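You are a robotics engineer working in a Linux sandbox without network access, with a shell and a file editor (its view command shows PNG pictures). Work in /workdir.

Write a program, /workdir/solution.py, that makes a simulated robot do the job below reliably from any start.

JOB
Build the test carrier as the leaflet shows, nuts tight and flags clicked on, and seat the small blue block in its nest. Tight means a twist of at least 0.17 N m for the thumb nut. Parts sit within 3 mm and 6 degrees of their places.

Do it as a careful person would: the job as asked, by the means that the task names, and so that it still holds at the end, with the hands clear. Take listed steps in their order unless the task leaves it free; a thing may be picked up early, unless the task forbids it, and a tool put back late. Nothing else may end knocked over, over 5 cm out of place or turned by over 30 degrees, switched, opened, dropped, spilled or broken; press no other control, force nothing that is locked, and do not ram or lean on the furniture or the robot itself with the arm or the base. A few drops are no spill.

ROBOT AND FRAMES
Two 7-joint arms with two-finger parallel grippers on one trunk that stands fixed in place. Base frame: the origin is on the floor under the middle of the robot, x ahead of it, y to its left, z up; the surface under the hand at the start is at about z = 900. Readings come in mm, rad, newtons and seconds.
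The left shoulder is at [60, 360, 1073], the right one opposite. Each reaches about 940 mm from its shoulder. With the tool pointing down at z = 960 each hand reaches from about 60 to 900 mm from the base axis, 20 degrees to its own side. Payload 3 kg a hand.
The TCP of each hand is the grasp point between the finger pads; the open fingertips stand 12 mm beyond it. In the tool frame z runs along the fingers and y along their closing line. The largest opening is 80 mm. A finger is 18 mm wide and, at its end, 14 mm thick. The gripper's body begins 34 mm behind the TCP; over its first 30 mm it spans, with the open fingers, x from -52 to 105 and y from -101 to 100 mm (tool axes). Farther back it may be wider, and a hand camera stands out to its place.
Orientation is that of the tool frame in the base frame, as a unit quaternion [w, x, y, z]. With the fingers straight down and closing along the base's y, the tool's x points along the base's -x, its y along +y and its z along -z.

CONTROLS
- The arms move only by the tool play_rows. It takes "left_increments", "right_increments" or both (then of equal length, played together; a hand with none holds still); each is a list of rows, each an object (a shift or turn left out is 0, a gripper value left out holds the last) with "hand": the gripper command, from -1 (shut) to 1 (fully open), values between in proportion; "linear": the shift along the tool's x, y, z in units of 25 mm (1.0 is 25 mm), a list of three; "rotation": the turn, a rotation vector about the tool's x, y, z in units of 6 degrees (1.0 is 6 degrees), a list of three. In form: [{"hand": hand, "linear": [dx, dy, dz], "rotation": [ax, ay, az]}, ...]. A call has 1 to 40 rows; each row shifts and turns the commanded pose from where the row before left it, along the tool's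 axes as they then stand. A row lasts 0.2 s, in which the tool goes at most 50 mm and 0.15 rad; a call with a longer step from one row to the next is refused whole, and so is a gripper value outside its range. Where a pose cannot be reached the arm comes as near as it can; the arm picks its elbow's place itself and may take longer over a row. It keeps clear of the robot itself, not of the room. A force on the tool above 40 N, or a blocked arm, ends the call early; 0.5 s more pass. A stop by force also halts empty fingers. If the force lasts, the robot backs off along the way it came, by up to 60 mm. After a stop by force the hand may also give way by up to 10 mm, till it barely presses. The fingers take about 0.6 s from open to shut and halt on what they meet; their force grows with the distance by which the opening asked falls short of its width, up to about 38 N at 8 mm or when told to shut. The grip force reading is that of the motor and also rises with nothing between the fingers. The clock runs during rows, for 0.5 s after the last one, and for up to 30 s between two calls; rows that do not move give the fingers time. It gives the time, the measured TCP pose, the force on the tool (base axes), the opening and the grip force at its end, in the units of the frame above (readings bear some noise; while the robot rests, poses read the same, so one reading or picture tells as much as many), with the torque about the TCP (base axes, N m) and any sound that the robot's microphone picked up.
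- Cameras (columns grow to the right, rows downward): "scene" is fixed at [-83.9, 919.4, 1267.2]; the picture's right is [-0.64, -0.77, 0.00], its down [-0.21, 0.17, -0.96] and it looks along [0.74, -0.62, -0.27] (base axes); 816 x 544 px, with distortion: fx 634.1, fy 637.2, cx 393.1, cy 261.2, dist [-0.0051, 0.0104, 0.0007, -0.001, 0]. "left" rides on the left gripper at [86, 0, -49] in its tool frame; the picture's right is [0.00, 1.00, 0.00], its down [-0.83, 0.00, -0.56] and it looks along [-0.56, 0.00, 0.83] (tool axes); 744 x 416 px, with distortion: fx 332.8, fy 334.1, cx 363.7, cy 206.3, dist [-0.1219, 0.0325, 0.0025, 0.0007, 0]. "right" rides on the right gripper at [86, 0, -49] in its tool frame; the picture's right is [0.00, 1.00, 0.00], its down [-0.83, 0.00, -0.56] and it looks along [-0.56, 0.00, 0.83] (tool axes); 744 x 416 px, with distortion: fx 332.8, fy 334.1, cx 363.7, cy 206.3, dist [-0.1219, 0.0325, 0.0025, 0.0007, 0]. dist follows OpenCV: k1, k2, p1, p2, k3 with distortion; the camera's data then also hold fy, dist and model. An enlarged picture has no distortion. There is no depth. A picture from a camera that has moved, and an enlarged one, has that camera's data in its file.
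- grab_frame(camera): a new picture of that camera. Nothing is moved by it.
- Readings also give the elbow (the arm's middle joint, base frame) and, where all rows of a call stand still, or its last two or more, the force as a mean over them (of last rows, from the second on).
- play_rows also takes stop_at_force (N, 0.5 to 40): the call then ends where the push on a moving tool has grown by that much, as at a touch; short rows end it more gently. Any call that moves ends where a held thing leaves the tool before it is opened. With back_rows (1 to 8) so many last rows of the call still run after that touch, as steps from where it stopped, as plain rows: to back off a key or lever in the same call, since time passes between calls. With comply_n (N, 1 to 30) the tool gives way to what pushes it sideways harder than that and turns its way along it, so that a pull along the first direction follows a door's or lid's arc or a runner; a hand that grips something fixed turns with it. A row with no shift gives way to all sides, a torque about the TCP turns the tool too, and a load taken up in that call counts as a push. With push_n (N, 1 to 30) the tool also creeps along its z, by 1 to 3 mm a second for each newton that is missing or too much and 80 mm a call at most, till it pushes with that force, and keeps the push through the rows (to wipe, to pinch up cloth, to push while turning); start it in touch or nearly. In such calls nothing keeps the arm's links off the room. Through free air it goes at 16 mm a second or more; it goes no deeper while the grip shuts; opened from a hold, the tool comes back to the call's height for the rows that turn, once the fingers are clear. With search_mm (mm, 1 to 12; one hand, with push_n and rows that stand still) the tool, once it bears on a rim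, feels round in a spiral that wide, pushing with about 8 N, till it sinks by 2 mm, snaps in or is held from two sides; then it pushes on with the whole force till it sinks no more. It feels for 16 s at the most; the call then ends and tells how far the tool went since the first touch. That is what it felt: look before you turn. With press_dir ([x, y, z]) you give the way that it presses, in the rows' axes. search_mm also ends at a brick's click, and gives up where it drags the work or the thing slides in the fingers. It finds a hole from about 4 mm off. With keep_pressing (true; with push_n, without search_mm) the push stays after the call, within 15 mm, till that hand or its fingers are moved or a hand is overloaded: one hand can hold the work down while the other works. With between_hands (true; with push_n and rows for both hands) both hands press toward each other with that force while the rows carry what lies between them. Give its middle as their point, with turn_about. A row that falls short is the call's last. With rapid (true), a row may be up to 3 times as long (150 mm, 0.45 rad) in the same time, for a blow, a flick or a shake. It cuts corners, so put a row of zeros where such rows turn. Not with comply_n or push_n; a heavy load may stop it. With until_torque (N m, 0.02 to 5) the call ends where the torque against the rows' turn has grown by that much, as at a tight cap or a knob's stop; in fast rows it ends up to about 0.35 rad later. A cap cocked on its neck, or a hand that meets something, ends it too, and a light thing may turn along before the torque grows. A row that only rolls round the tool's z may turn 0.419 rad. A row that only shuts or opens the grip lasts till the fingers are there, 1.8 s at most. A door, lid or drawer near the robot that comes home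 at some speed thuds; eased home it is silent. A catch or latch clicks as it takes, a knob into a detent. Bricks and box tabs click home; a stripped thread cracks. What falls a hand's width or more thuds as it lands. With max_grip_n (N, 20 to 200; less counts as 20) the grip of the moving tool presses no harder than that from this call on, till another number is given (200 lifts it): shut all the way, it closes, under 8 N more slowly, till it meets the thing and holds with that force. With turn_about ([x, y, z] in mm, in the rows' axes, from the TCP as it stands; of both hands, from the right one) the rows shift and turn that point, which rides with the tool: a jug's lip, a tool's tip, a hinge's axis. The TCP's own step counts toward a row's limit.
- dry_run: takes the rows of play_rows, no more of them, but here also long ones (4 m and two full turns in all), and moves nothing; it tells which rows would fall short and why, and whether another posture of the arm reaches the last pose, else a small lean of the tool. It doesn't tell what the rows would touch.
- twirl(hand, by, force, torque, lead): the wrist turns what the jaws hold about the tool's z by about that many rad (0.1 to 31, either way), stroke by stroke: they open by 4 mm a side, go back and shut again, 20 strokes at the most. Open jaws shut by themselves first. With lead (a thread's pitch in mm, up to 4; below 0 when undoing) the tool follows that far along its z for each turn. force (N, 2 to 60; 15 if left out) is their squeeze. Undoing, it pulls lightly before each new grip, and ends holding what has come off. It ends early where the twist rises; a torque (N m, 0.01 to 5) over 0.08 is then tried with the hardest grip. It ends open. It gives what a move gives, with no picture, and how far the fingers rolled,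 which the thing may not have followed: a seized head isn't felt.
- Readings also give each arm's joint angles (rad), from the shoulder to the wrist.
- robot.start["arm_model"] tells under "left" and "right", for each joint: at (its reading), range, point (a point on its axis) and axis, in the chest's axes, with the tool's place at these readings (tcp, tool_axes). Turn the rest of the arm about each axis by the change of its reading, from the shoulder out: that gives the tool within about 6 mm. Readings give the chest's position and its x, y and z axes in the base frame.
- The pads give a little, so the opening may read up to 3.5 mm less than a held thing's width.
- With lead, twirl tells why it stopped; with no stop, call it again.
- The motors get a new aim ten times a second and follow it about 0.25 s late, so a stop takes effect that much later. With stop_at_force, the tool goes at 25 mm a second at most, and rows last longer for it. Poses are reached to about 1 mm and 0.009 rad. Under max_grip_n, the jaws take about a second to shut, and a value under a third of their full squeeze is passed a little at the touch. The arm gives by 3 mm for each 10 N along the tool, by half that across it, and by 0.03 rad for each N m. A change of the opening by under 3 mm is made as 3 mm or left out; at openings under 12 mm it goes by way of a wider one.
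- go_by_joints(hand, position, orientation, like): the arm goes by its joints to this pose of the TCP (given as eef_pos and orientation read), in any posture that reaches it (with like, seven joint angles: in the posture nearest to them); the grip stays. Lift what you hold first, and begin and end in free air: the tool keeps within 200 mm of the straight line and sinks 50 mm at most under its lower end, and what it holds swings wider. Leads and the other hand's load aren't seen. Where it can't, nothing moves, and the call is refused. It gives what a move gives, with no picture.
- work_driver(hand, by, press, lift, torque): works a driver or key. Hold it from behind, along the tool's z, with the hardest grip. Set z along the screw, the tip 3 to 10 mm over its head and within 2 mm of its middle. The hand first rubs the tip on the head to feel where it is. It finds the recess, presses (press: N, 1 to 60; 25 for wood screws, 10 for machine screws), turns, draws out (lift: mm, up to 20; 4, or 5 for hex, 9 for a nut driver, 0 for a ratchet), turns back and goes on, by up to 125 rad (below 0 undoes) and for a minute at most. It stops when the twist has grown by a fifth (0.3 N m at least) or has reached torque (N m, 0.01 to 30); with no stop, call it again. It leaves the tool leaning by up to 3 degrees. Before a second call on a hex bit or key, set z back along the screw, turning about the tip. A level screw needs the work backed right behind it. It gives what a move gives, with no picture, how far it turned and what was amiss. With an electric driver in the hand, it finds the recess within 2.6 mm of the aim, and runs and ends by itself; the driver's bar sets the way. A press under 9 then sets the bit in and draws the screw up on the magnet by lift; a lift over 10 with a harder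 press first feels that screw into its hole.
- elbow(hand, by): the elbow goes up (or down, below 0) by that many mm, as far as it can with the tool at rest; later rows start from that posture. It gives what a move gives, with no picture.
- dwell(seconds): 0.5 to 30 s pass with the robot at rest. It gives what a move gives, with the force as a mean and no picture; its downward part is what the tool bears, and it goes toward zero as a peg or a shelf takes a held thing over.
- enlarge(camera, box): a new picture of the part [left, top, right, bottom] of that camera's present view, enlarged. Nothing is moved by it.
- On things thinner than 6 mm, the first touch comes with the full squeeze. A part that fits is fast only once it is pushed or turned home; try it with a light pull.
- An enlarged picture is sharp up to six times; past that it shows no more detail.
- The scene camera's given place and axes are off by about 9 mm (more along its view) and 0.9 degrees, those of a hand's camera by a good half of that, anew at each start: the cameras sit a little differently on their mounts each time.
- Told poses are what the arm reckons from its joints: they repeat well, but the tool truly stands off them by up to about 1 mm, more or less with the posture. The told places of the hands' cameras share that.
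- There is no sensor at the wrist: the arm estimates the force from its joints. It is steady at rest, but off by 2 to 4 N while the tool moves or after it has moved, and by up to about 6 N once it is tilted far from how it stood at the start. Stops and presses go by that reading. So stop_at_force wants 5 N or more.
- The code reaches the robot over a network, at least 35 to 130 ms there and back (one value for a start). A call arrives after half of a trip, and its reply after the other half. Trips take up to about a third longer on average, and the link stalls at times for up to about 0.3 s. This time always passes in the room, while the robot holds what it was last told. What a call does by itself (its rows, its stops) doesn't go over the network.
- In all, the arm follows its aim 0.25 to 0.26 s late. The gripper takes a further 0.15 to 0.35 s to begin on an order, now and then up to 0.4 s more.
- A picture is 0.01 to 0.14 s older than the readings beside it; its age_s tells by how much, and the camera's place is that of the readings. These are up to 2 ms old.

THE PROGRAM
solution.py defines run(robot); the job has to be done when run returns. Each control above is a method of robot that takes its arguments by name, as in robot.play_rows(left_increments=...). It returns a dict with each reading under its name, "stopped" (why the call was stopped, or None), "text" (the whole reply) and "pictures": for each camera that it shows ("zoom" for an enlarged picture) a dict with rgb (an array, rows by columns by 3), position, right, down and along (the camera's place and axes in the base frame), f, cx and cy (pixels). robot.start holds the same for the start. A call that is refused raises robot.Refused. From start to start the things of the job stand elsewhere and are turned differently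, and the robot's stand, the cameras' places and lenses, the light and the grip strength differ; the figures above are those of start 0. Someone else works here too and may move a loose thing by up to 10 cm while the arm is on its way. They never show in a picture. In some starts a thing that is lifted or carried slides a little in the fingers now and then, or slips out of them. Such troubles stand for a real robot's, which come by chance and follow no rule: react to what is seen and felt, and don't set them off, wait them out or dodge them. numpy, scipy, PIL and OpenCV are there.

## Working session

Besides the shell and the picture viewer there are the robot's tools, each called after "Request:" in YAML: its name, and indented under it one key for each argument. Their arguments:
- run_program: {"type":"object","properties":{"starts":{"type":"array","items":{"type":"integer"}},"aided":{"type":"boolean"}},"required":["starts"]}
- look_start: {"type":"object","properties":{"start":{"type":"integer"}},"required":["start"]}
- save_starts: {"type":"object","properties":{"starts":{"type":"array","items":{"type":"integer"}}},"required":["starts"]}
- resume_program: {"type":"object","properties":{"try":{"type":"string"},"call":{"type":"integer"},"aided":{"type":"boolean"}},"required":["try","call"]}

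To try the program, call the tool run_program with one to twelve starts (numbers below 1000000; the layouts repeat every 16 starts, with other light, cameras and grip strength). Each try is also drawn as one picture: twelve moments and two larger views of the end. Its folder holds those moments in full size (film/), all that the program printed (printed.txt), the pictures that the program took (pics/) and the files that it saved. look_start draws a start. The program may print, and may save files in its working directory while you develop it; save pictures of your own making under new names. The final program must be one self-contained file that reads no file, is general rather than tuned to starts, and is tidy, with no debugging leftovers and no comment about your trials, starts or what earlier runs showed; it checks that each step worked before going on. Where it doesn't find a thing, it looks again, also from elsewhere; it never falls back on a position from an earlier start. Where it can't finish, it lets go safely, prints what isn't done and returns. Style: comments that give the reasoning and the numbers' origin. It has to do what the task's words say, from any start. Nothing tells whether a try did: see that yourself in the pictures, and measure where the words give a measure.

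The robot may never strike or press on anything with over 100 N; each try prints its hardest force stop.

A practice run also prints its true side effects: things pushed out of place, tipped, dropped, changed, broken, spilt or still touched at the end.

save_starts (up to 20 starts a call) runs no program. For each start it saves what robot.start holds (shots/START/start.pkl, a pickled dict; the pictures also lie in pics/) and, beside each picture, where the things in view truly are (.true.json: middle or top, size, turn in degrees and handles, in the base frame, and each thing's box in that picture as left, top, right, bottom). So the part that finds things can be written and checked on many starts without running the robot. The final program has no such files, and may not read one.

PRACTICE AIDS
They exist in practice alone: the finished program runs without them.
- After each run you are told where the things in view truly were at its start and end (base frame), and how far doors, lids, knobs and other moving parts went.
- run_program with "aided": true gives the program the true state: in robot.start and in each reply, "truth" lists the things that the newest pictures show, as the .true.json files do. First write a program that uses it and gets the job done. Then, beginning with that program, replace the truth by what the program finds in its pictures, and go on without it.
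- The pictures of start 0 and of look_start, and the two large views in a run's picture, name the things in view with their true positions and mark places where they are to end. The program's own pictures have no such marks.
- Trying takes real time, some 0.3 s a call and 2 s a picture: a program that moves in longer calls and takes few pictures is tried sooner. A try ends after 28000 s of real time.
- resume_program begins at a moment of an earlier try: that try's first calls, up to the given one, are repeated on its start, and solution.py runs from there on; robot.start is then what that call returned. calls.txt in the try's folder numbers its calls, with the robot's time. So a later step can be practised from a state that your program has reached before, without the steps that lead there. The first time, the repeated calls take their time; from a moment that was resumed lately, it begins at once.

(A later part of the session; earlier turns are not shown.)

```bash
cd /workdir; wc -l src/*; cat src/10_base.py src/20_shapes.py
```

```text
   148 src/10_base.py
   253 src/20_shapes.py
   331 src/30_vision.py
   248 src/40_arm.py
   351 src/50_plan.py
   265 src/60_bench.py
   444 src/70_job.py
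  2040 total
"""Builds the leaflet's test carrier on the belt jig and seats the blue block in its nest.

Every thing on the counter is known by its shape alone. The hand cameras survey the counter,
and the shapes are found and fitted in their pictures. For each part the program then plans a
grasp that keeps the hand clear, looks again from close by, lifts the part, measures how it sits
in the fingers and where it has to go, lowers it by feel and checks the result in a new picture.

Lengths are in mm and angles in degrees, unless noted. A pose is a 4 x 4 matrix.
"""
import contextlib
import functools
import itertools
from typing import NamedTuple

import cv2
import numpy as np
from scipy.ndimage import binary_erosion, gaussian_filter1d, maximum_filter
from scipy.spatial import KDTree
from scipy.spatial.transform import Rotation

COUNTER = 900.0   # height of the work surface


class Trouble(Exception):
    """A step has not worked; the text says what was seen or felt."""


class Slip(Trouble):
    """A part has left the fingers."""


class Gone(Trouble):
    """A thing has been looked for everywhere in vain."""


# ------------------------------------------------------------------------------------ geometry

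def shift(x=0.0, y=0.0, z=0.0):
    pose = np.eye(4)
    pose[:3, 3] = x, y, z
    return pose


def turn(axis, angle):
    i, j = {'x': (1, 2), 'y': (2, 0), 'z': (0, 1)}[axis]
    pose = np.eye(4)
    pose[i, i] = pose[j, j] = np.cos(np.radians(angle))
    pose[j, i] = np.sin(np.radians(angle))
    pose[i, j] = -pose[j, i]
    return pose


def twist(step):
    """The pose of a small shift (first three entries) and rotation vector (last three, rad)."""
    pose = shift(*step[:3])
    pose[:3, :3] = Rotation.from_rotvec(step[3:]).as_matrix()
    return pose


def inverse(pose):
    back = np.eye(4)
    back[:3, :3] = pose[:3, :3].T
    back[:3, 3] = -pose[:3, 3] @ pose[:3, :3]
    return back


def apply(pose, points):
    return np.asarray(points, float) @ pose[:3, :3].T + pose[:3, 3]


def unit(vectors):
    return vectors / np.maximum(np.linalg.norm(vectors, axis=-1, keepdims=True), 1e-9)


def heading(vector):
    return np.degrees(np.arctan2(vector[1], vector[0]))


def wrap(angle, period=360):
    return (angle + period / 2) % period - period / 2


def raised(pose, height):
    return shift(z=height) @ pose


def apart(a, b):
    """Distance between two poses as seen from above."""
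    return np.linalg.norm(a[:2, 3] - b[:2, 3])


class Solid:
    """A box or a cylinder (about its z), given by the pose of its middle and its half sizes."""

    def __init__(self, pose, half, is_round=False):
        self.pose, self.half, self.is_round = pose, np.array(half, float), is_round
        self.back = inverse(pose)
        reach = np.abs(pose[:3, :3]) @ self.half[:, None]
        self.bounds = pose[:3, 3:] - reach, pose[:3, 3:] + reach

    def distance(self, points):
        """Distance of each point from the surface, negative inside."""
        local = np.abs(apply(self.back, points))
        if self.is_round:
            local = np.stack([np.hypot(local[:, 0], local[:, 1]), local[:, 2]], 1) - self.half[1:]
        else:
            local = local - self.half
        return np.linalg.norm(np.maximum(local, 0), axis=1) + np.minimum(local.max(1), 0)

    def lowest(self, pose):
        """Height of the lowest corner when the solid's owner is at this pose."""
        row = (pose @ self.pose)[2]
        return row[3] - np.abs(row[:3]) @ self.half

    def hides(self, points, eye, grow):
        """Which points the solid, grown by so much all round, hides from the eye."""
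        start, half = apply(self.back, points), self.half + grow
        ray = apply(self.back, eye) - start + 1e-9
        low, high = (-half - start) / ray, (half - start) / ray
        enter, leave = np.minimum(low, high).max(1), np.maximum(low, high).min(1)
        if self.is_round:
            square = (ray[:, :2] ** 2).sum(1)
            middle = -(ray[:, :2] * start[:, :2]).sum(1) / square
            chord = middle ** 2 - ((start[:, :2] ** 2).sum(1) - half[0] ** 2) / square
            chord = np.sqrt(np.maximum(chord, 0))
            enter, leave = np.maximum(enter, middle - chord), np.minimum(leave, middle + chord)
        return np.maximum(enter, 0) < np.minimum(leave, 1)

    def surface(self, step):
        """Points all over the surface, about a step apart."""
        ticks = [np.linspace(-h, h, int(np.ceil(2 * h / step)) + 1) for h in self.half]
        grid = np.stack(np.meshgrid(*ticks), -1).reshape(-1, 3)
        grid = grid[(np.abs(grid) >= self.half - 1e-6).any(1)]
        if self.is_round:
            grid[:, :2] = unit(grid[:, :2]) * np.abs(grid[:, :2]).max(1, keepdims=True)
        return apply(self.pose, grid)


def box(x, y, z, frame=np.eye(4)):
    """A box between the given pairs of limits."""
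    limits = np.array([x, y, z], float)
    return Solid(frame @ shift(*limits.mean(1)), np.ptp(limits, axis=1) / 2)


def cylinder(radius, z, x=0.0, y=0.0):
    return Solid(shift(x, y, np.mean(z)), (radius, radius, np.ptp(z) / 2), True)


# -------------------------------------------------------------------------------------- shapes
# Sizes were measured in close-up pictures of the parts. A shape's origin is the middle of its
# underside. An edge is a table with a row for each point: place, direction and kind.

STEP, DARK_LINE, FAR_SIDE = range(3)   # FAR_SIDE: a rounded rim, sharp only against what is behind
SIDES = (1, -1)


def line(start, end, count, kind=STEP):
    start, end = np.array(start, float), np.array(end, float)
    along = (np.arange(count)[:, None] + 0.5) / count
    return np.c_[start + along * (end - start), np.tile(unit(end - start), (count, 1)),
                 np.full(count, kind)]


def circle(radius, z, count, x=0.0, y=0.0, kind=STEP):
    angle = 2 * np.pi * (np.arange(count) + 0.5) / count
    cos, sin, one = np.cos(angle), np.sin(angle), np.ones(count)
    return np.c_[x + radius * cos, y + radius * sin, z * one, -sin, cos, 0 * one, kind * one]


def rectangle(half_x, half_y, z, step, x=0.0):
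    corners = [(x + sx * half_x, sy * half_y, z) for sx, sy in ((1, 1), (-1, 1), (-1, -1), (1, -1))]
    return np.vstack([line(a, b, max(3, round(np.linalg.norm(np.subtract(a, b)) / step)))
                      for a, b in zip(corners, corners[1:] + corners[:1])])


class Shape:
    """solids: what takes up room and hides things. edges: what shows in a picture.
    columns: upright cylinders (radius, z, x, y), whose outline depends on the eye.
    period: the turn about z that brings the shape back onto itself, 0 for a round one.
    tilts: how it can come to rest after a fall (axis, angle), but for ways that look upright."""

    def __init__(self, name, solids, edges, columns=(), period=0, paint=None, tilts=(), clear=False, step=3):
        self.name, self.solids, self.edges, self.columns = name, solids, np.vstack(edges), columns
        self.period, self.paint, self.tilts, self.clear = period, paint, tilts, clear
        self.points = np.vstack([s.surface(step) for s in solids])
        self.radius = np.linalg.norm(self.points[:, :2], axis=1).max()
        self.height = self.points[:, 2].max()
        self.is_flat = self.height < 6

    def stances(self, levels):
        """The poses in which the shape can rest at these heights, with its middle over the origin."""
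        poses = [turn(*tilt) @ shift(z=-self.height / 2) for tilt in (('y', 0), *self.tilts)]
        return [raised(pose, level - min(solid.lowest(pose) for solid in self.solids))
                for level in levels for pose in poses]

    def hides(self, points, eye, grow):
        hidden = np.zeros(len(points), bool)
        for solid in () if self.clear else self.solids:
            hidden |= solid.hides(points, eye, grow)
        return hidden

    def seen_from(self, eye):
        """The edge points that an eye at this place (in the shape's frame) can see."""
        edges = [self.edges]
        for radius, z, x, y in self.columns:
            towards = eye[:2] - (x, y)
            spread = np.arccos(min(1.0, radius / np.linalg.norm(towards)))
            for angle in np.arctan2(towards[1], towards[0]) + np.array([spread, -spread]):
                foot = x + radius * np.cos(angle), y + radius * np.sin(angle)
                edges.append(line((*foot, z[0]), (*foot, z[1]), 7))
        edges = np.vstack(edges)
        facing = ((eye - edges[:, :3])[:, :2] * np.c_[edges[:, 4], -edges[:, 3]]).sum(1) > 0
        edges = edges[~(facing & (edges[:, 6] == FAR_SIDE))]
        # Edge points lie in the middle of their chamfers, a little inside the solids.
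        ray = unit(eye - edges[:, :3])
        return edges[~self.hides(edges[:, :3] + 1.5 * ray, eye, -0.6)]


class RoundedCube(Shape):
    """A cube with rounded edges, of which only the outline shows sharply."""

    def __init__(self, name, size, rounding, paint):
        half = size / 2
        super().__init__(name, [box((-half, half), (-half, half), (0, size))], [np.zeros((0, 7))], (), 90, paint)
        self.rounding, self.core = rounding, half - rounding

    def seen_from(self, eye):
        edges = []
        for axis, a, b, side in itertools.product(range(3), SIDES, SIDES, SIDES):
            along, outward = np.roll([(1, 0, 0), (0, a, b)], axis, 1)
            middle = self.core * outward + (0, 0, self.height / 2)
            towards = (eye - middle) * (1 - along)
            sine = self.rounding / max(np.linalg.norm(towards), self.rounding)
            normal = sine * unit(towards) + side * np.sqrt(1 - sine ** 2) * np.cross(along, unit(towards))
            if (normal * outward >= 0).all():   # the line of sight grazes this edge's quarter round
                edges.append(line(*[middle + self.rounding * normal + s * self.core * along for s in SIDES], 12))
        return np.vstack(edges)


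STUD = 40.0        # the jig's studs and the puck's holes and pins lie this far off the middle
BELT = 23.0        # height of the pattern on the jig's belt
DECK = 24.0        # height of the belt's top, on which the carrier is built
STUD_TOP = 71.0
REST = 13.0        # bracket and washers wait on rests of this height

JIG = Shape(
    'jig',
    [box((-75, 75), (-50, 50), (0, DECK))] + [cylinder(3, (DECK, STUD_TOP), s * STUD) for s in SIDES],
    # The belt is a tan field of 13 slats between two side strips, with dark gaps.
    [line((x, -20, BELT), (x, 20, BELT), 5, DARK_LINE) for x in (np.arange(12) - 5.5) * 136 / 13]
    + [line((-62, s * 24.68, BELT), (62, s * 24.68, BELT), 14, DARK_LINE) for s in SIDES]
    + [rectangle(67.5, 34.36, BELT, 6)],
    period=180)

REST_BAR = Shape(   # a plate with two crossbars
    'bracket rest',
    [box((-50, 50), (-10, 10), (0, 3))] + [box((s * 23.3, s * 28.7), (-10, 10), (3, REST)) for s in SIDES],
    [rectangle(50, 10, 3, 6)] + [rectangle(2.7, 10, REST, 4, s * 26) for s in SIDES], period=180)

RAIL = Shape(   # a plate with a ridge
    'washer rail', [box((-42.5, 42.5), (-8, 8), (0, 3)), box((-42.5, 42.5), (-2.7, 2.7), (3, REST))],
    [rectangle(42.5, 8, 3, 6), rectangle(42.5, 2.7, REST, 6)], period=180)

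ON_RAIL = 27.0   # the washers wait this far from its middle, and are found together with it
LOADED_RAIL = Shape(
    'rail with the washers', RAIL.solids,
    [rectangle(42.5, 8, 3, 6)]
    + [circle(radius, REST + 2.8, count, s * ON_RAIL) for s in SIDES for radius, count in ((8.8, 24), (3.7, 10))],
    period=180)

BRACKET = Shape(
    'bracket', [box((-54, 54), (-14, 14), (0, 5))],
    [rectangle(53.8, 13.8, 4.8, 4)] + [circle(3.6, 5, 12, s * STUD) for s in SIDES]
    + [line((s * 53.8, -13, 0.2), (s * 53.8, 13, 0.2), 6) for s in SIDES],
    period=180, tilts=[('x', 30), ('x', -30)])   # leaning on its rest

SPACER = Shape(
    'spacer', [cylinder(9, (0, 16))],
    [circle(8.7, 15.7, 28), circle(8.7, 0.3, 28), circle(3.9, 15.7, 12)], [(9, (1, 15), 0, 0)],
    paint='black', tilts=[('y', 90)])

PUCK = Shape(
    'puck',
    [cylinder(50, (0, 8))] + [cylinder(3, (8, 20), 0, s * STUD) for s in SIDES]
    + [box((-27.3, 27.3), (24, 27.3), (8, 24), turn('z', a)) for a in (0, 90, 180, 270)],
    [circle(49.8, 7.8, 56), rectangle(27.3, 27.3, 24, 4), rectangle(24.8, 24.8, 24, 4)]
    + [circle(3.6, 8, 12, s * STUD) for s in SIDES],
    [(3, (9, 19), 0, s * STUD) for s in SIDES], period=180)

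WASHER = Shape(
    'washer', [cylinder(9, (0, 3))], [circle(8.8, 2.8, 32), circle(8.8, 0.2, 32), circle(3.7, 2.8, 16)],
    tilts=[('y', 45)])   # leaning on its rail

NUT = Shape(
    'thumb nut', [cylinder(7.5, (0, 14)), cylinder(12.3, (14, 27))],
    [circle(12, 26.8, 36), circle(12, 14.3, 36), circle(7.2, 0.3, 20), circle(3.8, 26.8, 12)],
    [(12.3, (15, 26), 0, 0), (7.5, (1, 13), 0, 0)], paint='brass',
    tilts=[('y', 71), ('y', 90), ('y', 180)])   # at 71 degrees it lies on its head and neck

FLAG = Shape(
    'flag', [cylinder(7.5, (0, 24.4)), cylinder(6.6, (24.4, 25.6))],
    [circle(6.7, 25.2, 28, kind=FAR_SIDE), circle(7.3, 0.2, 28), circle(3.3, 0, 16)], [(7.5, (1, 23), 0, 0)],
    paint='orange', tilts=[('y', 90), ('y', 180)])

BLOCK = RoundedCube('block', 44.5, 3, 'blue')

# The bar's things that stand higher than the hand's body does when it grasps a part.
CUP = Shape('cup', [cylinder(radius, (z, z + 25)) for radius, z in ((31, 0), (35.5, 25), (41, 50))],
            [circle(40.5, 75, 60)], clear=True, step=4)
MEASURE = Shape('spirit measure', [cylinder(22, (0, 88))], [circle(21.5, 88, 40)])


def leaflet():
    """A board of 420 x 300 that leans back at 62 degrees on a flat foot and a prop, printed with a grid."""
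    face = shift(y=-94) @ turn('x', 62)
    marks = [line((-200, v, 0), (200, v, 0), 40, DARK_LINE) for v in (8.5, 97.2, 185.5)]
    marks += [line((u, 100, 0), (u, 272, 0), 14, DARK_LINE) for u in (-201, -100.5, 0, 100.5, 201)]
    marks += [line((s * 210, 10, 0), (s * 210, 295, 0), 30) for s in SIDES]
    marks = np.vstack(marks)
    marks[:, :3], marks[:, 3:6] = apply(face, marks[:, :3]), marks[:, 3:6] @ face[:3, :3].T
    solids = [box((-210, 210), (0, 300), (-4, 0), face), box((-128, 128), (0, 90), (0, 150))]
    foot = [line((s * 210, -94, 2), (s * 210, 96, 2), 40) for s in SIDES]
    return Shape('leaflet', solids, [marks] + foot, step=6)


LEAFLET = leaflet()
# The bar's bottles stand in a row 370 mm behind the leaflet. The hands keep in front of them.
BOTTLES = Shape('bottles', [box((360, 440), (-400, 200), (0, 320))], [np.zeros((0, 7))], clear=True, step=20)
FINGERTIP = 12.0   # beyond the TCP


@functools.cache
def fingers(opening):
    """The fingers in the tool frame: a pad 18 wide and 14 thick, on a shank that flares outward."""
    solids, edges = [], []
    for s in SIDES:
        face = s * opening / 2
        solids += [box((-8.7, 8.7), (face, face + s * 14), (-5, FINGERTIP)),
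                   box((-10.5, 10.5), (face + s * 8, face + s * 21), (-15, -5)),
                   box((-10.5, 10.5), (face + s * 12, face + s * 27), (-34, -15))]
        # Three borders of the black pad: its rounded tip, its far corner and its seam with the shank.
        # They run so that the pad is on their left as the camera sees them.
        for start, end in (((7.83, 1.5, 11 - s / 10), (7.83, 8, 11 - s / 10)), ((-8.5, 7, -4.94), (-8.5, 1, -4.94)),
                           ((8.45, 9.4, 9), (8.45, 9.4, -4))):
            edges.append(line(*[(x, face + s * y, z) for x, y, z in (start, end)[::s]], 12))
    return Shape('fingers', solids, edges)


class Thing:
    """A shape at a place: in the base frame, or in the frame of the thing that it sits on."""

    def __init__(self, shape, pose, on=None):
        self.shape, self.local, self.on = shape, pose, on

    @property
    def pose(self):
        return self.local if self.on is None else self.on.pose @ self.local

    def put(self, pose, on=None):
        self.local, self.on = pose if on is None else inverse(on.pose) @ pose, on

    def carriers(self):
        """The thing itself and all that it moves with."""
        return [self] + (self.on.carriers() if self.on else [])

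    def points(self):
        return apply(self.pose, self.shape.points)

    def middle(self):
        return apply(self.pose, (0, 0, self.shape.height / 2))

    def is_upright(self):
        return self.pose[2, 2] > 0.97   # within 14 degrees

    def is_lying(self):
        return abs(self.pose[2, 2]) < 0.5

    def depths(self, other):
        """How deep each point of the thing's surface lies in another thing."""
        if apart(self.pose, other.pose) > self.shape.radius + other.shape.radius + self.shape.height:
            return np.array([-np.inf])
        points = apply(inverse(other.pose), self.points())
        return -np.min([solid.distance(points) for solid in other.shape.solids], 0)

    def overlaps(self, other):
        """Whether a good part of the thing would be inside the other one, or is that one again."""
        if self.shape is other.shape and np.linalg.norm((self.middle() - other.middle())[:2]) < 8:
            return True
        return np.mean(self.depths(other) > 1.5) > 0.05

    def can_rest(self, things):
        """Whether the thing could stay as it is among these things: it sticks in none of them and
        it stands on one or on the counter. A washer can only stay tilted against its rail."""
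        lowest = self.points()[:, 2].min()
        if lowest < COUNTER - 2.5 or any(map(self.overlaps, things)):
            return False
        is_on_counter = lowest < COUNTER + 2.5
        if self.shape is WASHER and not self.is_upright():
            return is_on_counter and any(self.depths(thing).max() > -2.5 for thing in things if thing.shape is RAIL)
        lowered = Thing(self.shape, raised(self.pose, -2.5))
        return is_on_counter or any(lowered.depths(thing).max() > 0 for thing in things)
```

```bash
cd /workdir; cat src/30_vision.py
```

```text
# -------------------------------------------------------------------------------------- seeing

CAMERA_SLANT = 34   # a hand's camera looks this far off the fingers' direction
# A thing matches with 0.8 to 1 if its pose is right and it shows well, with about 0.5 if it is
# there but a little different, and with up to 0.3 if it is not there at all.
SURE_MATCH, GOOD_MATCH, PRESENT = 0.78, 0.62, 0.42


def nominal_mount():
    """A hand camera's pose in the tool frame as the robot's description gives it."""
    mount = shift(86, 0, -49)
    mount[:3, :3] = unit(np.array([[0, 1, 0], [-0.83, 0, -0.56], [-0.56, 0, 0.83]])).T
    return mount


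class View:
    """An undistorted picture from a hand camera, with the tool's pose when it was taken."""

    def __init__(self, picture, tool, camera, opening):
        self.tool, self.camera = tool, camera
        self.fingers = Thing(fingers(round(opening, 1)), tool)
        self.lens = np.array([[picture['f'], 0, picture['cx']], [0, picture['f'], picture['cy']], [0, 0, 1]])
        self.image = cv2.GaussianBlur(picture['rgb'].astype(np.float32), (0, 0), 0.8) + 12   # never black

    @property
    def pose(self):
        return self.tool @ self.camera.local

    def project(self, points):
        """Pixels and depths of points of the base frame."""
        local = apply(inverse(self.pose), points) @ self.lens.T
        return local[:, :2] / np.maximum(local[:, 2:], 1e-3), local[:, 2]

    def rays(self, pixels):
        return np.c_[pixels, np.ones(len(pixels))] @ np.linalg.inv(self.lens).T @ self.pose[:3, :3].T

    def hidden(self, points, things, grow):
        hidden = np.zeros(len(points), bool)
        for thing in things:
            back = inverse(thing.pose)
            hidden |= thing.shape.hides(apply(back, points), apply(back, self.pose[:3, 3]), grow)
        return hidden

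    def visible_edges(self, thing, others):
        """Places, directions and kinds of those edge points of a thing that this picture shows."""
        pose = thing.pose
        edges = thing.shape.seen_from(apply(inverse(pose), self.pose[:3, 3]))
        points, along = apply(pose, edges[:, :3]), edges[:, 3:6] @ pose[:3, :3].T
        pixels, depth = self.project(points)
        shown = (depth > 20) & (pixels > 4).all(1) & (pixels < np.array(self.image.shape[1::-1]) - 5).all(1)
        shown &= np.linalg.norm(np.cross(unit(points - self.pose[:3, 3]), along), axis=1) > 0.15   # not end-on
        lifted = points + 2 * unit(self.pose[:3, 3] - points)   # clear of what the thing stands on
        shown &= ~self.hidden(lifted, [t for t in (self.fingers, *others) if t is not thing], 0.7)
        return points[shown], along[shown], edges[shown, 6]

    def sample(self, pixels):
        pixels = pixels.astype(np.float32)
        return cv2.remap(self.image, pixels[..., 0], pixels[..., 1], cv2.INTER_LINEAR,
                         borderMode=cv2.BORDER_REPLICATE)

    def trace(self, points, along, kinds, reach):
        """Looks across each expected edge point, up to reach mm either way, for the real edge.
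        Gives the normal of the plane through the eye and that edge, the size of a pixel there,
        and whether there is an edge at all."""
        pixels, depth = self.project(points)
        ahead = unit(self.project(points + 0.1 * along)[0] - pixels)
        across = np.c_[ahead[:, 1], -ahead[:, 0]]
        size = depth / self.lens[0, 0]
        span = max(2.5, reach / np.median(size))
        offsets = np.arange(-int(span) - 4, int(span) + 4.1, 0.5)
        spots = pixels[:, None] + across[:, None] * offsets[:, None]
        profile = np.mean([self.sample(spots + k * ahead[:, None]) for k in range(-2, 3)], 0)
        profile /= profile.mean((1, 2), keepdims=True)   # contrast counts, not the light's strength
        step = np.linalg.norm(np.gradient(profile, 0.5, axis=1), axis=2) / np.sqrt(3)
        width = max(1.5, 0.8 / np.median(size))
        ridge = gaussian_filter1d(profile.mean(2), width, axis=1, order=2) * 2 * width
        response = np.where((kinds == DARK_LINE)[:, None], ridge, step)
        peaks = (response == maximum_filter(response, (1, 3))) & (np.abs(offsets) <= span)
        # The root lets a faint edge where it is expected win over a bold one farther off.
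        best = (np.sqrt(np.maximum(response, 0)) * np.exp(-(offsets / span) ** 2) * peaks).argmax(1)
        best, rows = np.clip(best, 1, len(offsets) - 2), np.arange(len(points))
        before, peak, after = (response[rows, best + k] for k in (-1, 0, 1))
        found = offsets[best] + 0.25 * (before - after) / np.minimum(before - 2 * peak + after, -1e-9)
        is_edge = peaks[rows, best] & (peak > 0.012)   # about three times the pictures' grain
        return unit(np.cross(self.rays(pixels + found[:, None] * across), along)), size, is_edge


def fit(sightings, freedom, reaches, others=()):
    """Moves things and cameras till the things' edges lie on those in the pictures.

    sightings: pairs of a view and a thing in it. freedom: for each thing or camera that may move,
    how far it may be off along and about its own x, y and z. reaches: how far edges are looked
    for, in one round after another. Gives the share of the edge points that match in the end."""
    loose = list(freedom)
    spread = np.concatenate([np.r_[freedom[t][:3], np.radians(freedom[t][3:])] for t in loose]) + 1e-6
    moved = np.zeros(len(spread))
    for reach in (*reaches, reaches[-1]):
        misses, slopes, sizes, expected = [], [], [], 0
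        for view, thing in sightings:
            points, along, kinds = view.visible_edges(thing, others)
            if len(points) < 6:
                continue
            expected += len(points)
            normals, size, is_edge = view.trace(points, along, kinds, reach)
            points, normals = points[is_edge], normals[is_edge]
            slope = np.zeros((len(points), len(loose), 6))
            for mover, pose, sign in [(t, t.pose, 1) for t in thing.carriers()] + [(view.camera, view.pose, -1)]:
                if mover in freedom:
                    own = normals @ pose[:3, :3]
                    slope[:, loose.index(mover)] = sign * np.c_[own, np.cross(apply(inverse(pose), points), own)]
            misses.append(((points - view.pose[:3, 3]) * normals).sum(1))
            slopes.append(slope.reshape(len(points), len(spread)))
            sizes.append(size[is_edge])
        if expected < 12:
            return 0.0
        miss, slope = np.concatenate(misses), np.vstack(slopes)
        noise = np.hypot(0.15, 0.35 * np.concatenate(sizes))   # the shape's own error and the picture's
        step = np.zeros(len(spread))
        for tolerance in (reach, reach / 2, reach / 4, reach / 8):
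            weight = 1 / (1 + ((miss + slope @ step) / np.maximum(1.5 * noise, tolerance)) ** 2) ** 2
            weight /= 4 * noise ** 2   # neighbouring points err alike: about four count as one
            step = -np.linalg.solve((slope.T * weight) @ slope + np.diag(spread ** -2),
                                    (slope.T * weight) @ miss + moved / spread ** 2)
        moved += step
        for mover, change in zip(loose, step.reshape(-1, 6)):
            mover.local = mover.local @ twist(change)
    return np.sum(np.abs(miss + slope @ step) < 2.5 * noise) / expected


def is_in_view(thing, views, others):
    """Whether the views would show enough of a thing to tell if it is there."""
    return sum(len(view.visible_edges(thing, others)[0]) for view in views) >= 20


def settle(thing, views, others, reach=4.0, rings=2):
    """Slides a thing that rests on something level into the place where the views show it. From
    over 2 mm off a fit may catch on the wrong edges, so it starts anew from rings round about."""
    def attempt(start):
        frame = Thing(None, shift(*start[:3, 3]))
        thing.put(start, frame)
        freedom = {frame: (reach, reach, 0.5, 0, 0, 4)}   # the camera's height is a little uncertain too
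        match = fit([(view, thing) for view in views], freedom, (reach, reach * 0.6, reach * 0.35), others)
        return match, raised(thing.pose, start[2, 3] - thing.pose[2, 3])

    first = thing.pose
    match, pose = attempt(first)
    for ring in range(1, rings + 1):
        if match < SURE_MATCH:
            steps = [turn('z', angle)[:2, 0] * 3.5 * ring for angle in range(0, 360, 60 // ring)]
            best = max((attempt(shift(*step) @ first) for step in steps), key=lambda result: result[0])
            match, pose = best if best[0] >= SURE_MATCH else (match, pose)
    thing.put(pose)
    return match


def lean(thing, views, others, level_match):
    """Tilts a thing, if the views clearly show that it leans on something. Gives the match."""
    level, middle = thing.pose, shift(*thing.middle())
    results = [(level_match + 0.1, level_match, level)]
    for tilt in [np.eye(4)] + [turn(axis, 15 * s) for axis in 'xy' for s in SIDES]:
        frame = Thing(None, middle)
        thing.put(middle @ tilt @ inverse(middle) @ level, frame)
        match = fit([(view, thing) for view in views], {frame: (3, 3, 3, 10, 10, 4)}, (4, 2.5, 1.5, 1), others)
        if thing.pose[:3, 2] @ level[:3, 2] < np.cos(np.radians(4)) and thing.can_rest(others):
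            results.append((match, match, thing.pose))
    _, match, pose = max(results, key=lambda result: result[0])
    if not thing.shape.period and abs(pose[2, 2]) < 0.99:   # a round thing keeps its y level
        pose = pose @ turn('z', heading(-pose[2]))
    thing.put(pose)
    return match


def find_fingers(views):
    """Corrects a camera's place on its mount by where it sees the hand's own fingers."""
    view = views[0]
    brightest = cv2.GaussianBlur(np.max([v.image.mean(2) for v in views], 0), (0, 0), 1.5)
    edges = view.fingers.shape.edges
    mount = view.camera.local
    inward = 1.2 * unit(np.cross(edges[:, :3] - mount[:3, 3], edges[:, 3:6]))
    errors = np.stack(np.meshgrid(*[np.arange(-15, 15.1, 1.25)] * 3), -1).reshape(-1, 1, 3)   # 3 sigma of the mount
    shades = []
    for side in SIDES:
        local = (apply(inverse(mount), edges[:, :3] + side * inward) - errors) @ view.lens.T
        pixels = (local[..., :2] / local[..., 2:]).astype(np.float32)
        shades.append(np.log(cv2.remap(brightest, pixels[..., 0], pixels[..., 1], cv2.INTER_LINEAR,
                                       borderMode=cv2.BORDER_REPLICATE)))
    view.camera.local = mount @ shift(*errors[np.clip(shades[1] - shades[0], -0.5, 0.5).mean(1).argmax(), 0])
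    return fit([(v, v.fingers) for v in views], {view.camera: (3, 3, 3, 0.3, 0.3, 0.3)}, (2, 1, 0.6))


class Overhead:
    """Several views laid over one another as seen from straight above. For a chosen height, what
    lies at that height falls on the same spot in all of them, and everything else is smeared."""
    CELL = 2   # mm

    def __init__(self, views, x, y, others):
        self.views, self.others, self.layers = views, others, {}
        self.corner = np.array([x[0], y[0]])
        self.size = int((x[1] - x[0]) / self.CELL), int((y[1] - y[0]) / self.CELL)
        self.cells = np.stack(np.meshgrid(*map(np.arange, self.size)), -1) * self.CELL + self.corner
        self.sources = [self.source(view) for view in views]

    def source(self, view):
        """The picture's logarithm, balanced to the pale counter, and where it shows the counter."""
        height, width = view.image.shape[:2]
        pixels = np.stack(np.meshgrid(np.arange(2, width, 4), np.arange(2, height, 4)), -1)
        rays, eye = view.rays(pixels.reshape(-1, 2)), view.pose[:3, 3]
        floor = eye + rays * (COUNTER + 10 - eye[2]) / np.minimum(rays[:, 2:], -1e-3)
        free = ~view.hidden(floor, [view.fingers], 3) & ~view.hidden(floor, self.others, 1)
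        free = cv2.resize(free.reshape(pixels.shape[:2]).astype(np.float32), (width, height))
        image = np.log(view.image)
        flat = image[::4, ::4].reshape(-1, 3)
        return image - np.median(flat[flat.sum(1) > np.median(flat.sum(1))], 0), free

    def layer(self, z):
        """At height z: the edges (their doubled direction as a complex number, so that light on
        dark counts like dark on light), the mean colour, and how many views show each cell."""
        if z not in self.layers:
            edges, colour, count = 0, 0, 0
            fine = (self.size[0] * self.CELL, self.size[1] * self.CELL)
            first = self.corner - (self.CELL - 1) / 2
            for view, (image, free) in zip(self.views, self.sources):
                plane = view.lens @ (inverse(view.pose) @ shift(*first, z))[:3, [0, 1, 3]]
                flags = cv2.INTER_LINEAR | cv2.WARP_INVERSE_MAP
                flat = cv2.warpPerspective(image, plane, fine, flags=flags, borderMode=cv2.BORDER_REPLICATE)
                shown = self.coarse(cv2.warpPerspective(free, plane, fine, flags=flags)) > 0.99
                dx, dy = (cv2.Sobel(flat, -1, *order, scale=1 / 8) for order in ((1, 0), (0, 1)))
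                xx, yy, xy = (self.coarse(product).mean(2) for product in (dx * dx, dy * dy, dx * dy))
                # A step of 1.5 % per mm counts half: less is grain or a soft shadow.
                edges = edges + shown * (yy - xx - 2j * xy) / (xx + yy + 0.015 ** 2)
                colour = colour + shown[..., None] * self.coarse(flat)
                count = count + shown
            self.layers[z] = edges / np.maximum(count, 1), colour / np.maximum(count, 1)[..., None], count
        return self.layers[z]

    def coarse(self, image):
        return cv2.resize(image, self.size, interpolation=cv2.INTER_AREA)

    def gather(self, image, points, weights):
        """For each cell, the weighted sum of the image at these offsets from it."""
        reach = int(np.abs(points).max() / self.CELL) + 2
        kernel = np.zeros((2 * reach + 1,) * 2, np.float32)
        column, row = (points / self.CELL + reach).T
        for up, right in itertools.product((0, 1), repeat=2):
            share = np.abs(1 - up - row % 1) * np.abs(1 - right - column % 1)
            np.add.at(kernel, (row.astype(int) + up, column.astype(int) + right), weights * share)
        return cv2.filter2D(image.astype(np.float32), -1, kernel, borderType=cv2.BORDER_CONSTANT)

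    def edge_score(self, shape, stance):
        """How well the shape's edges, as seen from above, match at each cell: up to 1."""
        edges = shape.seen_from(apply(inverse(stance), (0.1, 0.1, 1e5)))
        points, along = apply(stance, edges[:, :3]), edges[:, 3:6] @ stance[:3, :3].T
        flat = np.abs(along[:, 2]) < 0.6
        points, doubled = points[flat], np.exp(2j * np.radians(heading(along[flat].T)))
        heights, score = self.CELL * np.round(points[:, 2] / self.CELL), 0
        for z in np.unique(heights):
            field, here = self.layer(z)[0], heights == z
            score = score + self.gather(field.real, points[here, :2], doubled[here].real)
            score = score + self.gather(field.imag, points[here, :2], doubled[here].imag)
        return score / len(points)

    def paint_score(self, shape, stance):
        """How much more of the shape's colour there is in its place than round about: up to 1."""
        points = apply(stance, shape.points)
        red, green, blue = np.moveaxis(self.layer(self.CELL * np.round(points[:, 2].mean() / self.CELL))[1], -1, 0)
        paint = np.clip(PAINTS[shape.paint](red - green, green - blue, (red + green + blue) / 3), 0, 1)
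        inner = points[:, :2] * 0.7
        outer = points[:, :2] + unit(points[:, :2]) * (8 + shape.height / 2)
        outer = outer[shape.solids[0].distance(apply(inverse(stance), np.c_[outer, points[:, 2]])) > 6]
        return self.gather(paint, inner, 1 / len(inner)) - self.gather(paint, outer, 1 / len(outer))

    def candidates(self, shape, stance, yaws=None):
        """Poses of a shape that stands like stance, the likeliest first, each with its score."""
        if yaws is None:   # steps that move the shape's far points by less than two cells
            period = shape.period or (360 if abs(stance[2, 2]) < 0.99 else 1)
            yaws = np.arange(0, period, min(15, 200 / shape.radius))
        best, best_yaw = np.full(self.size[::-1], -9.0), np.zeros(self.size[::-1])
        for yaw in yaws:
            turned = turn('z', yaw) @ stance
            score = self.edge_score(shape, turned)
            if shape.paint:
                score = (score + self.paint_score(shape, turned)) / 2
            best_yaw[score > best] = yaw
            best = np.maximum(best, score)
        rows, columns = np.nonzero((best == maximum_filter(best, 9)) & (best > 0.25))
        order = np.argsort(-best[rows, columns])
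        for cell in zip(rows[order], columns[order]):
            yield shift(*self.cells[cell]) @ turn('z', best_yaw[cell]) @ stance, best[cell]

    def bare_counter(self, things):
        """Places on the bare counter, 20 mm apart, and points all along its bounds: its edge, the drip
        trays and all else that is not plain and pale. Among these things there is only counter."""
        edges, colour, count = self.layer(COUNTER)
        bare = np.uint8((np.abs(colour).max(2) < 0.3) & (np.abs(edges) < 0.35) & (count > 0))
        places = np.int32([(thing.pose[:2, 3] - self.corner) / self.CELL for thing in things])
        cv2.fillConvexPoly(bare, cv2.convexHull(places), 1)
        inner = binary_erosion(bare)
        return self.cells[::10, ::10][inner[::10, ::10]], self.cells[bare > inner]

    def find(self, shape, count, known, stances=None, may_lean=False, yaws=None, least=1.15):
        """Up to count things of this shape besides the known ones. Each is judged by its score
        and the share of its edges that match; real parts get 1.3 to 1.8 in all."""
        def is_possible(guess):
            return guess[0].can_rest(known) if may_lean else not any(map(guess[0].overlaps, known))

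        def ranked(entries):
            return sorted(entries, key=lambda entry: -entry[0] - entry[1])

        found, things = [], []
        for stance in stances or [shift(z=COUNTER)]:
            guesses = ((Thing(shape, pose), score) for pose, score in self.candidates(shape, stance, yaws))
            for thing, score in itertools.islice(filter(is_possible, guesses), count + 2):
                found.append((score, settle(thing, self.views, known, max(4.0, shape.radius / 30), 0), thing))
        if may_lean:
            found = [(score, lean(thing, self.views, known, match), thing) for score, match, thing in ranked(found)[:6]]
        for score, match, thing in ranked(found):
            if score + match >= least and not any(map(thing.overlaps, things + known)):
                things.append(thing)
        return things[:count]


# How surely a colour is a part's, from the logarithms of red over green, green over blue and the
# brightness, all against the counter's. The limits lie midway between the parts' colours.
PAINTS = {
    'orange': lambda rg, gb, light: np.minimum((rg - 0.25) / 0.15, (gb - 0.2) / 0.2),
    'brass': lambda rg, gb, light: np.minimum((0.4 - rg) / 0.1, (gb - 0.2) / 0.25),
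    'blue': lambda rg, gb, light: (-rg - 0.35) / 0.25,
    'black': lambda rg, gb, light: np.minimum((-light - 0.4) / 0.4, (0.45 - np.hypot(rg, gb)) / 0.2),
}
```

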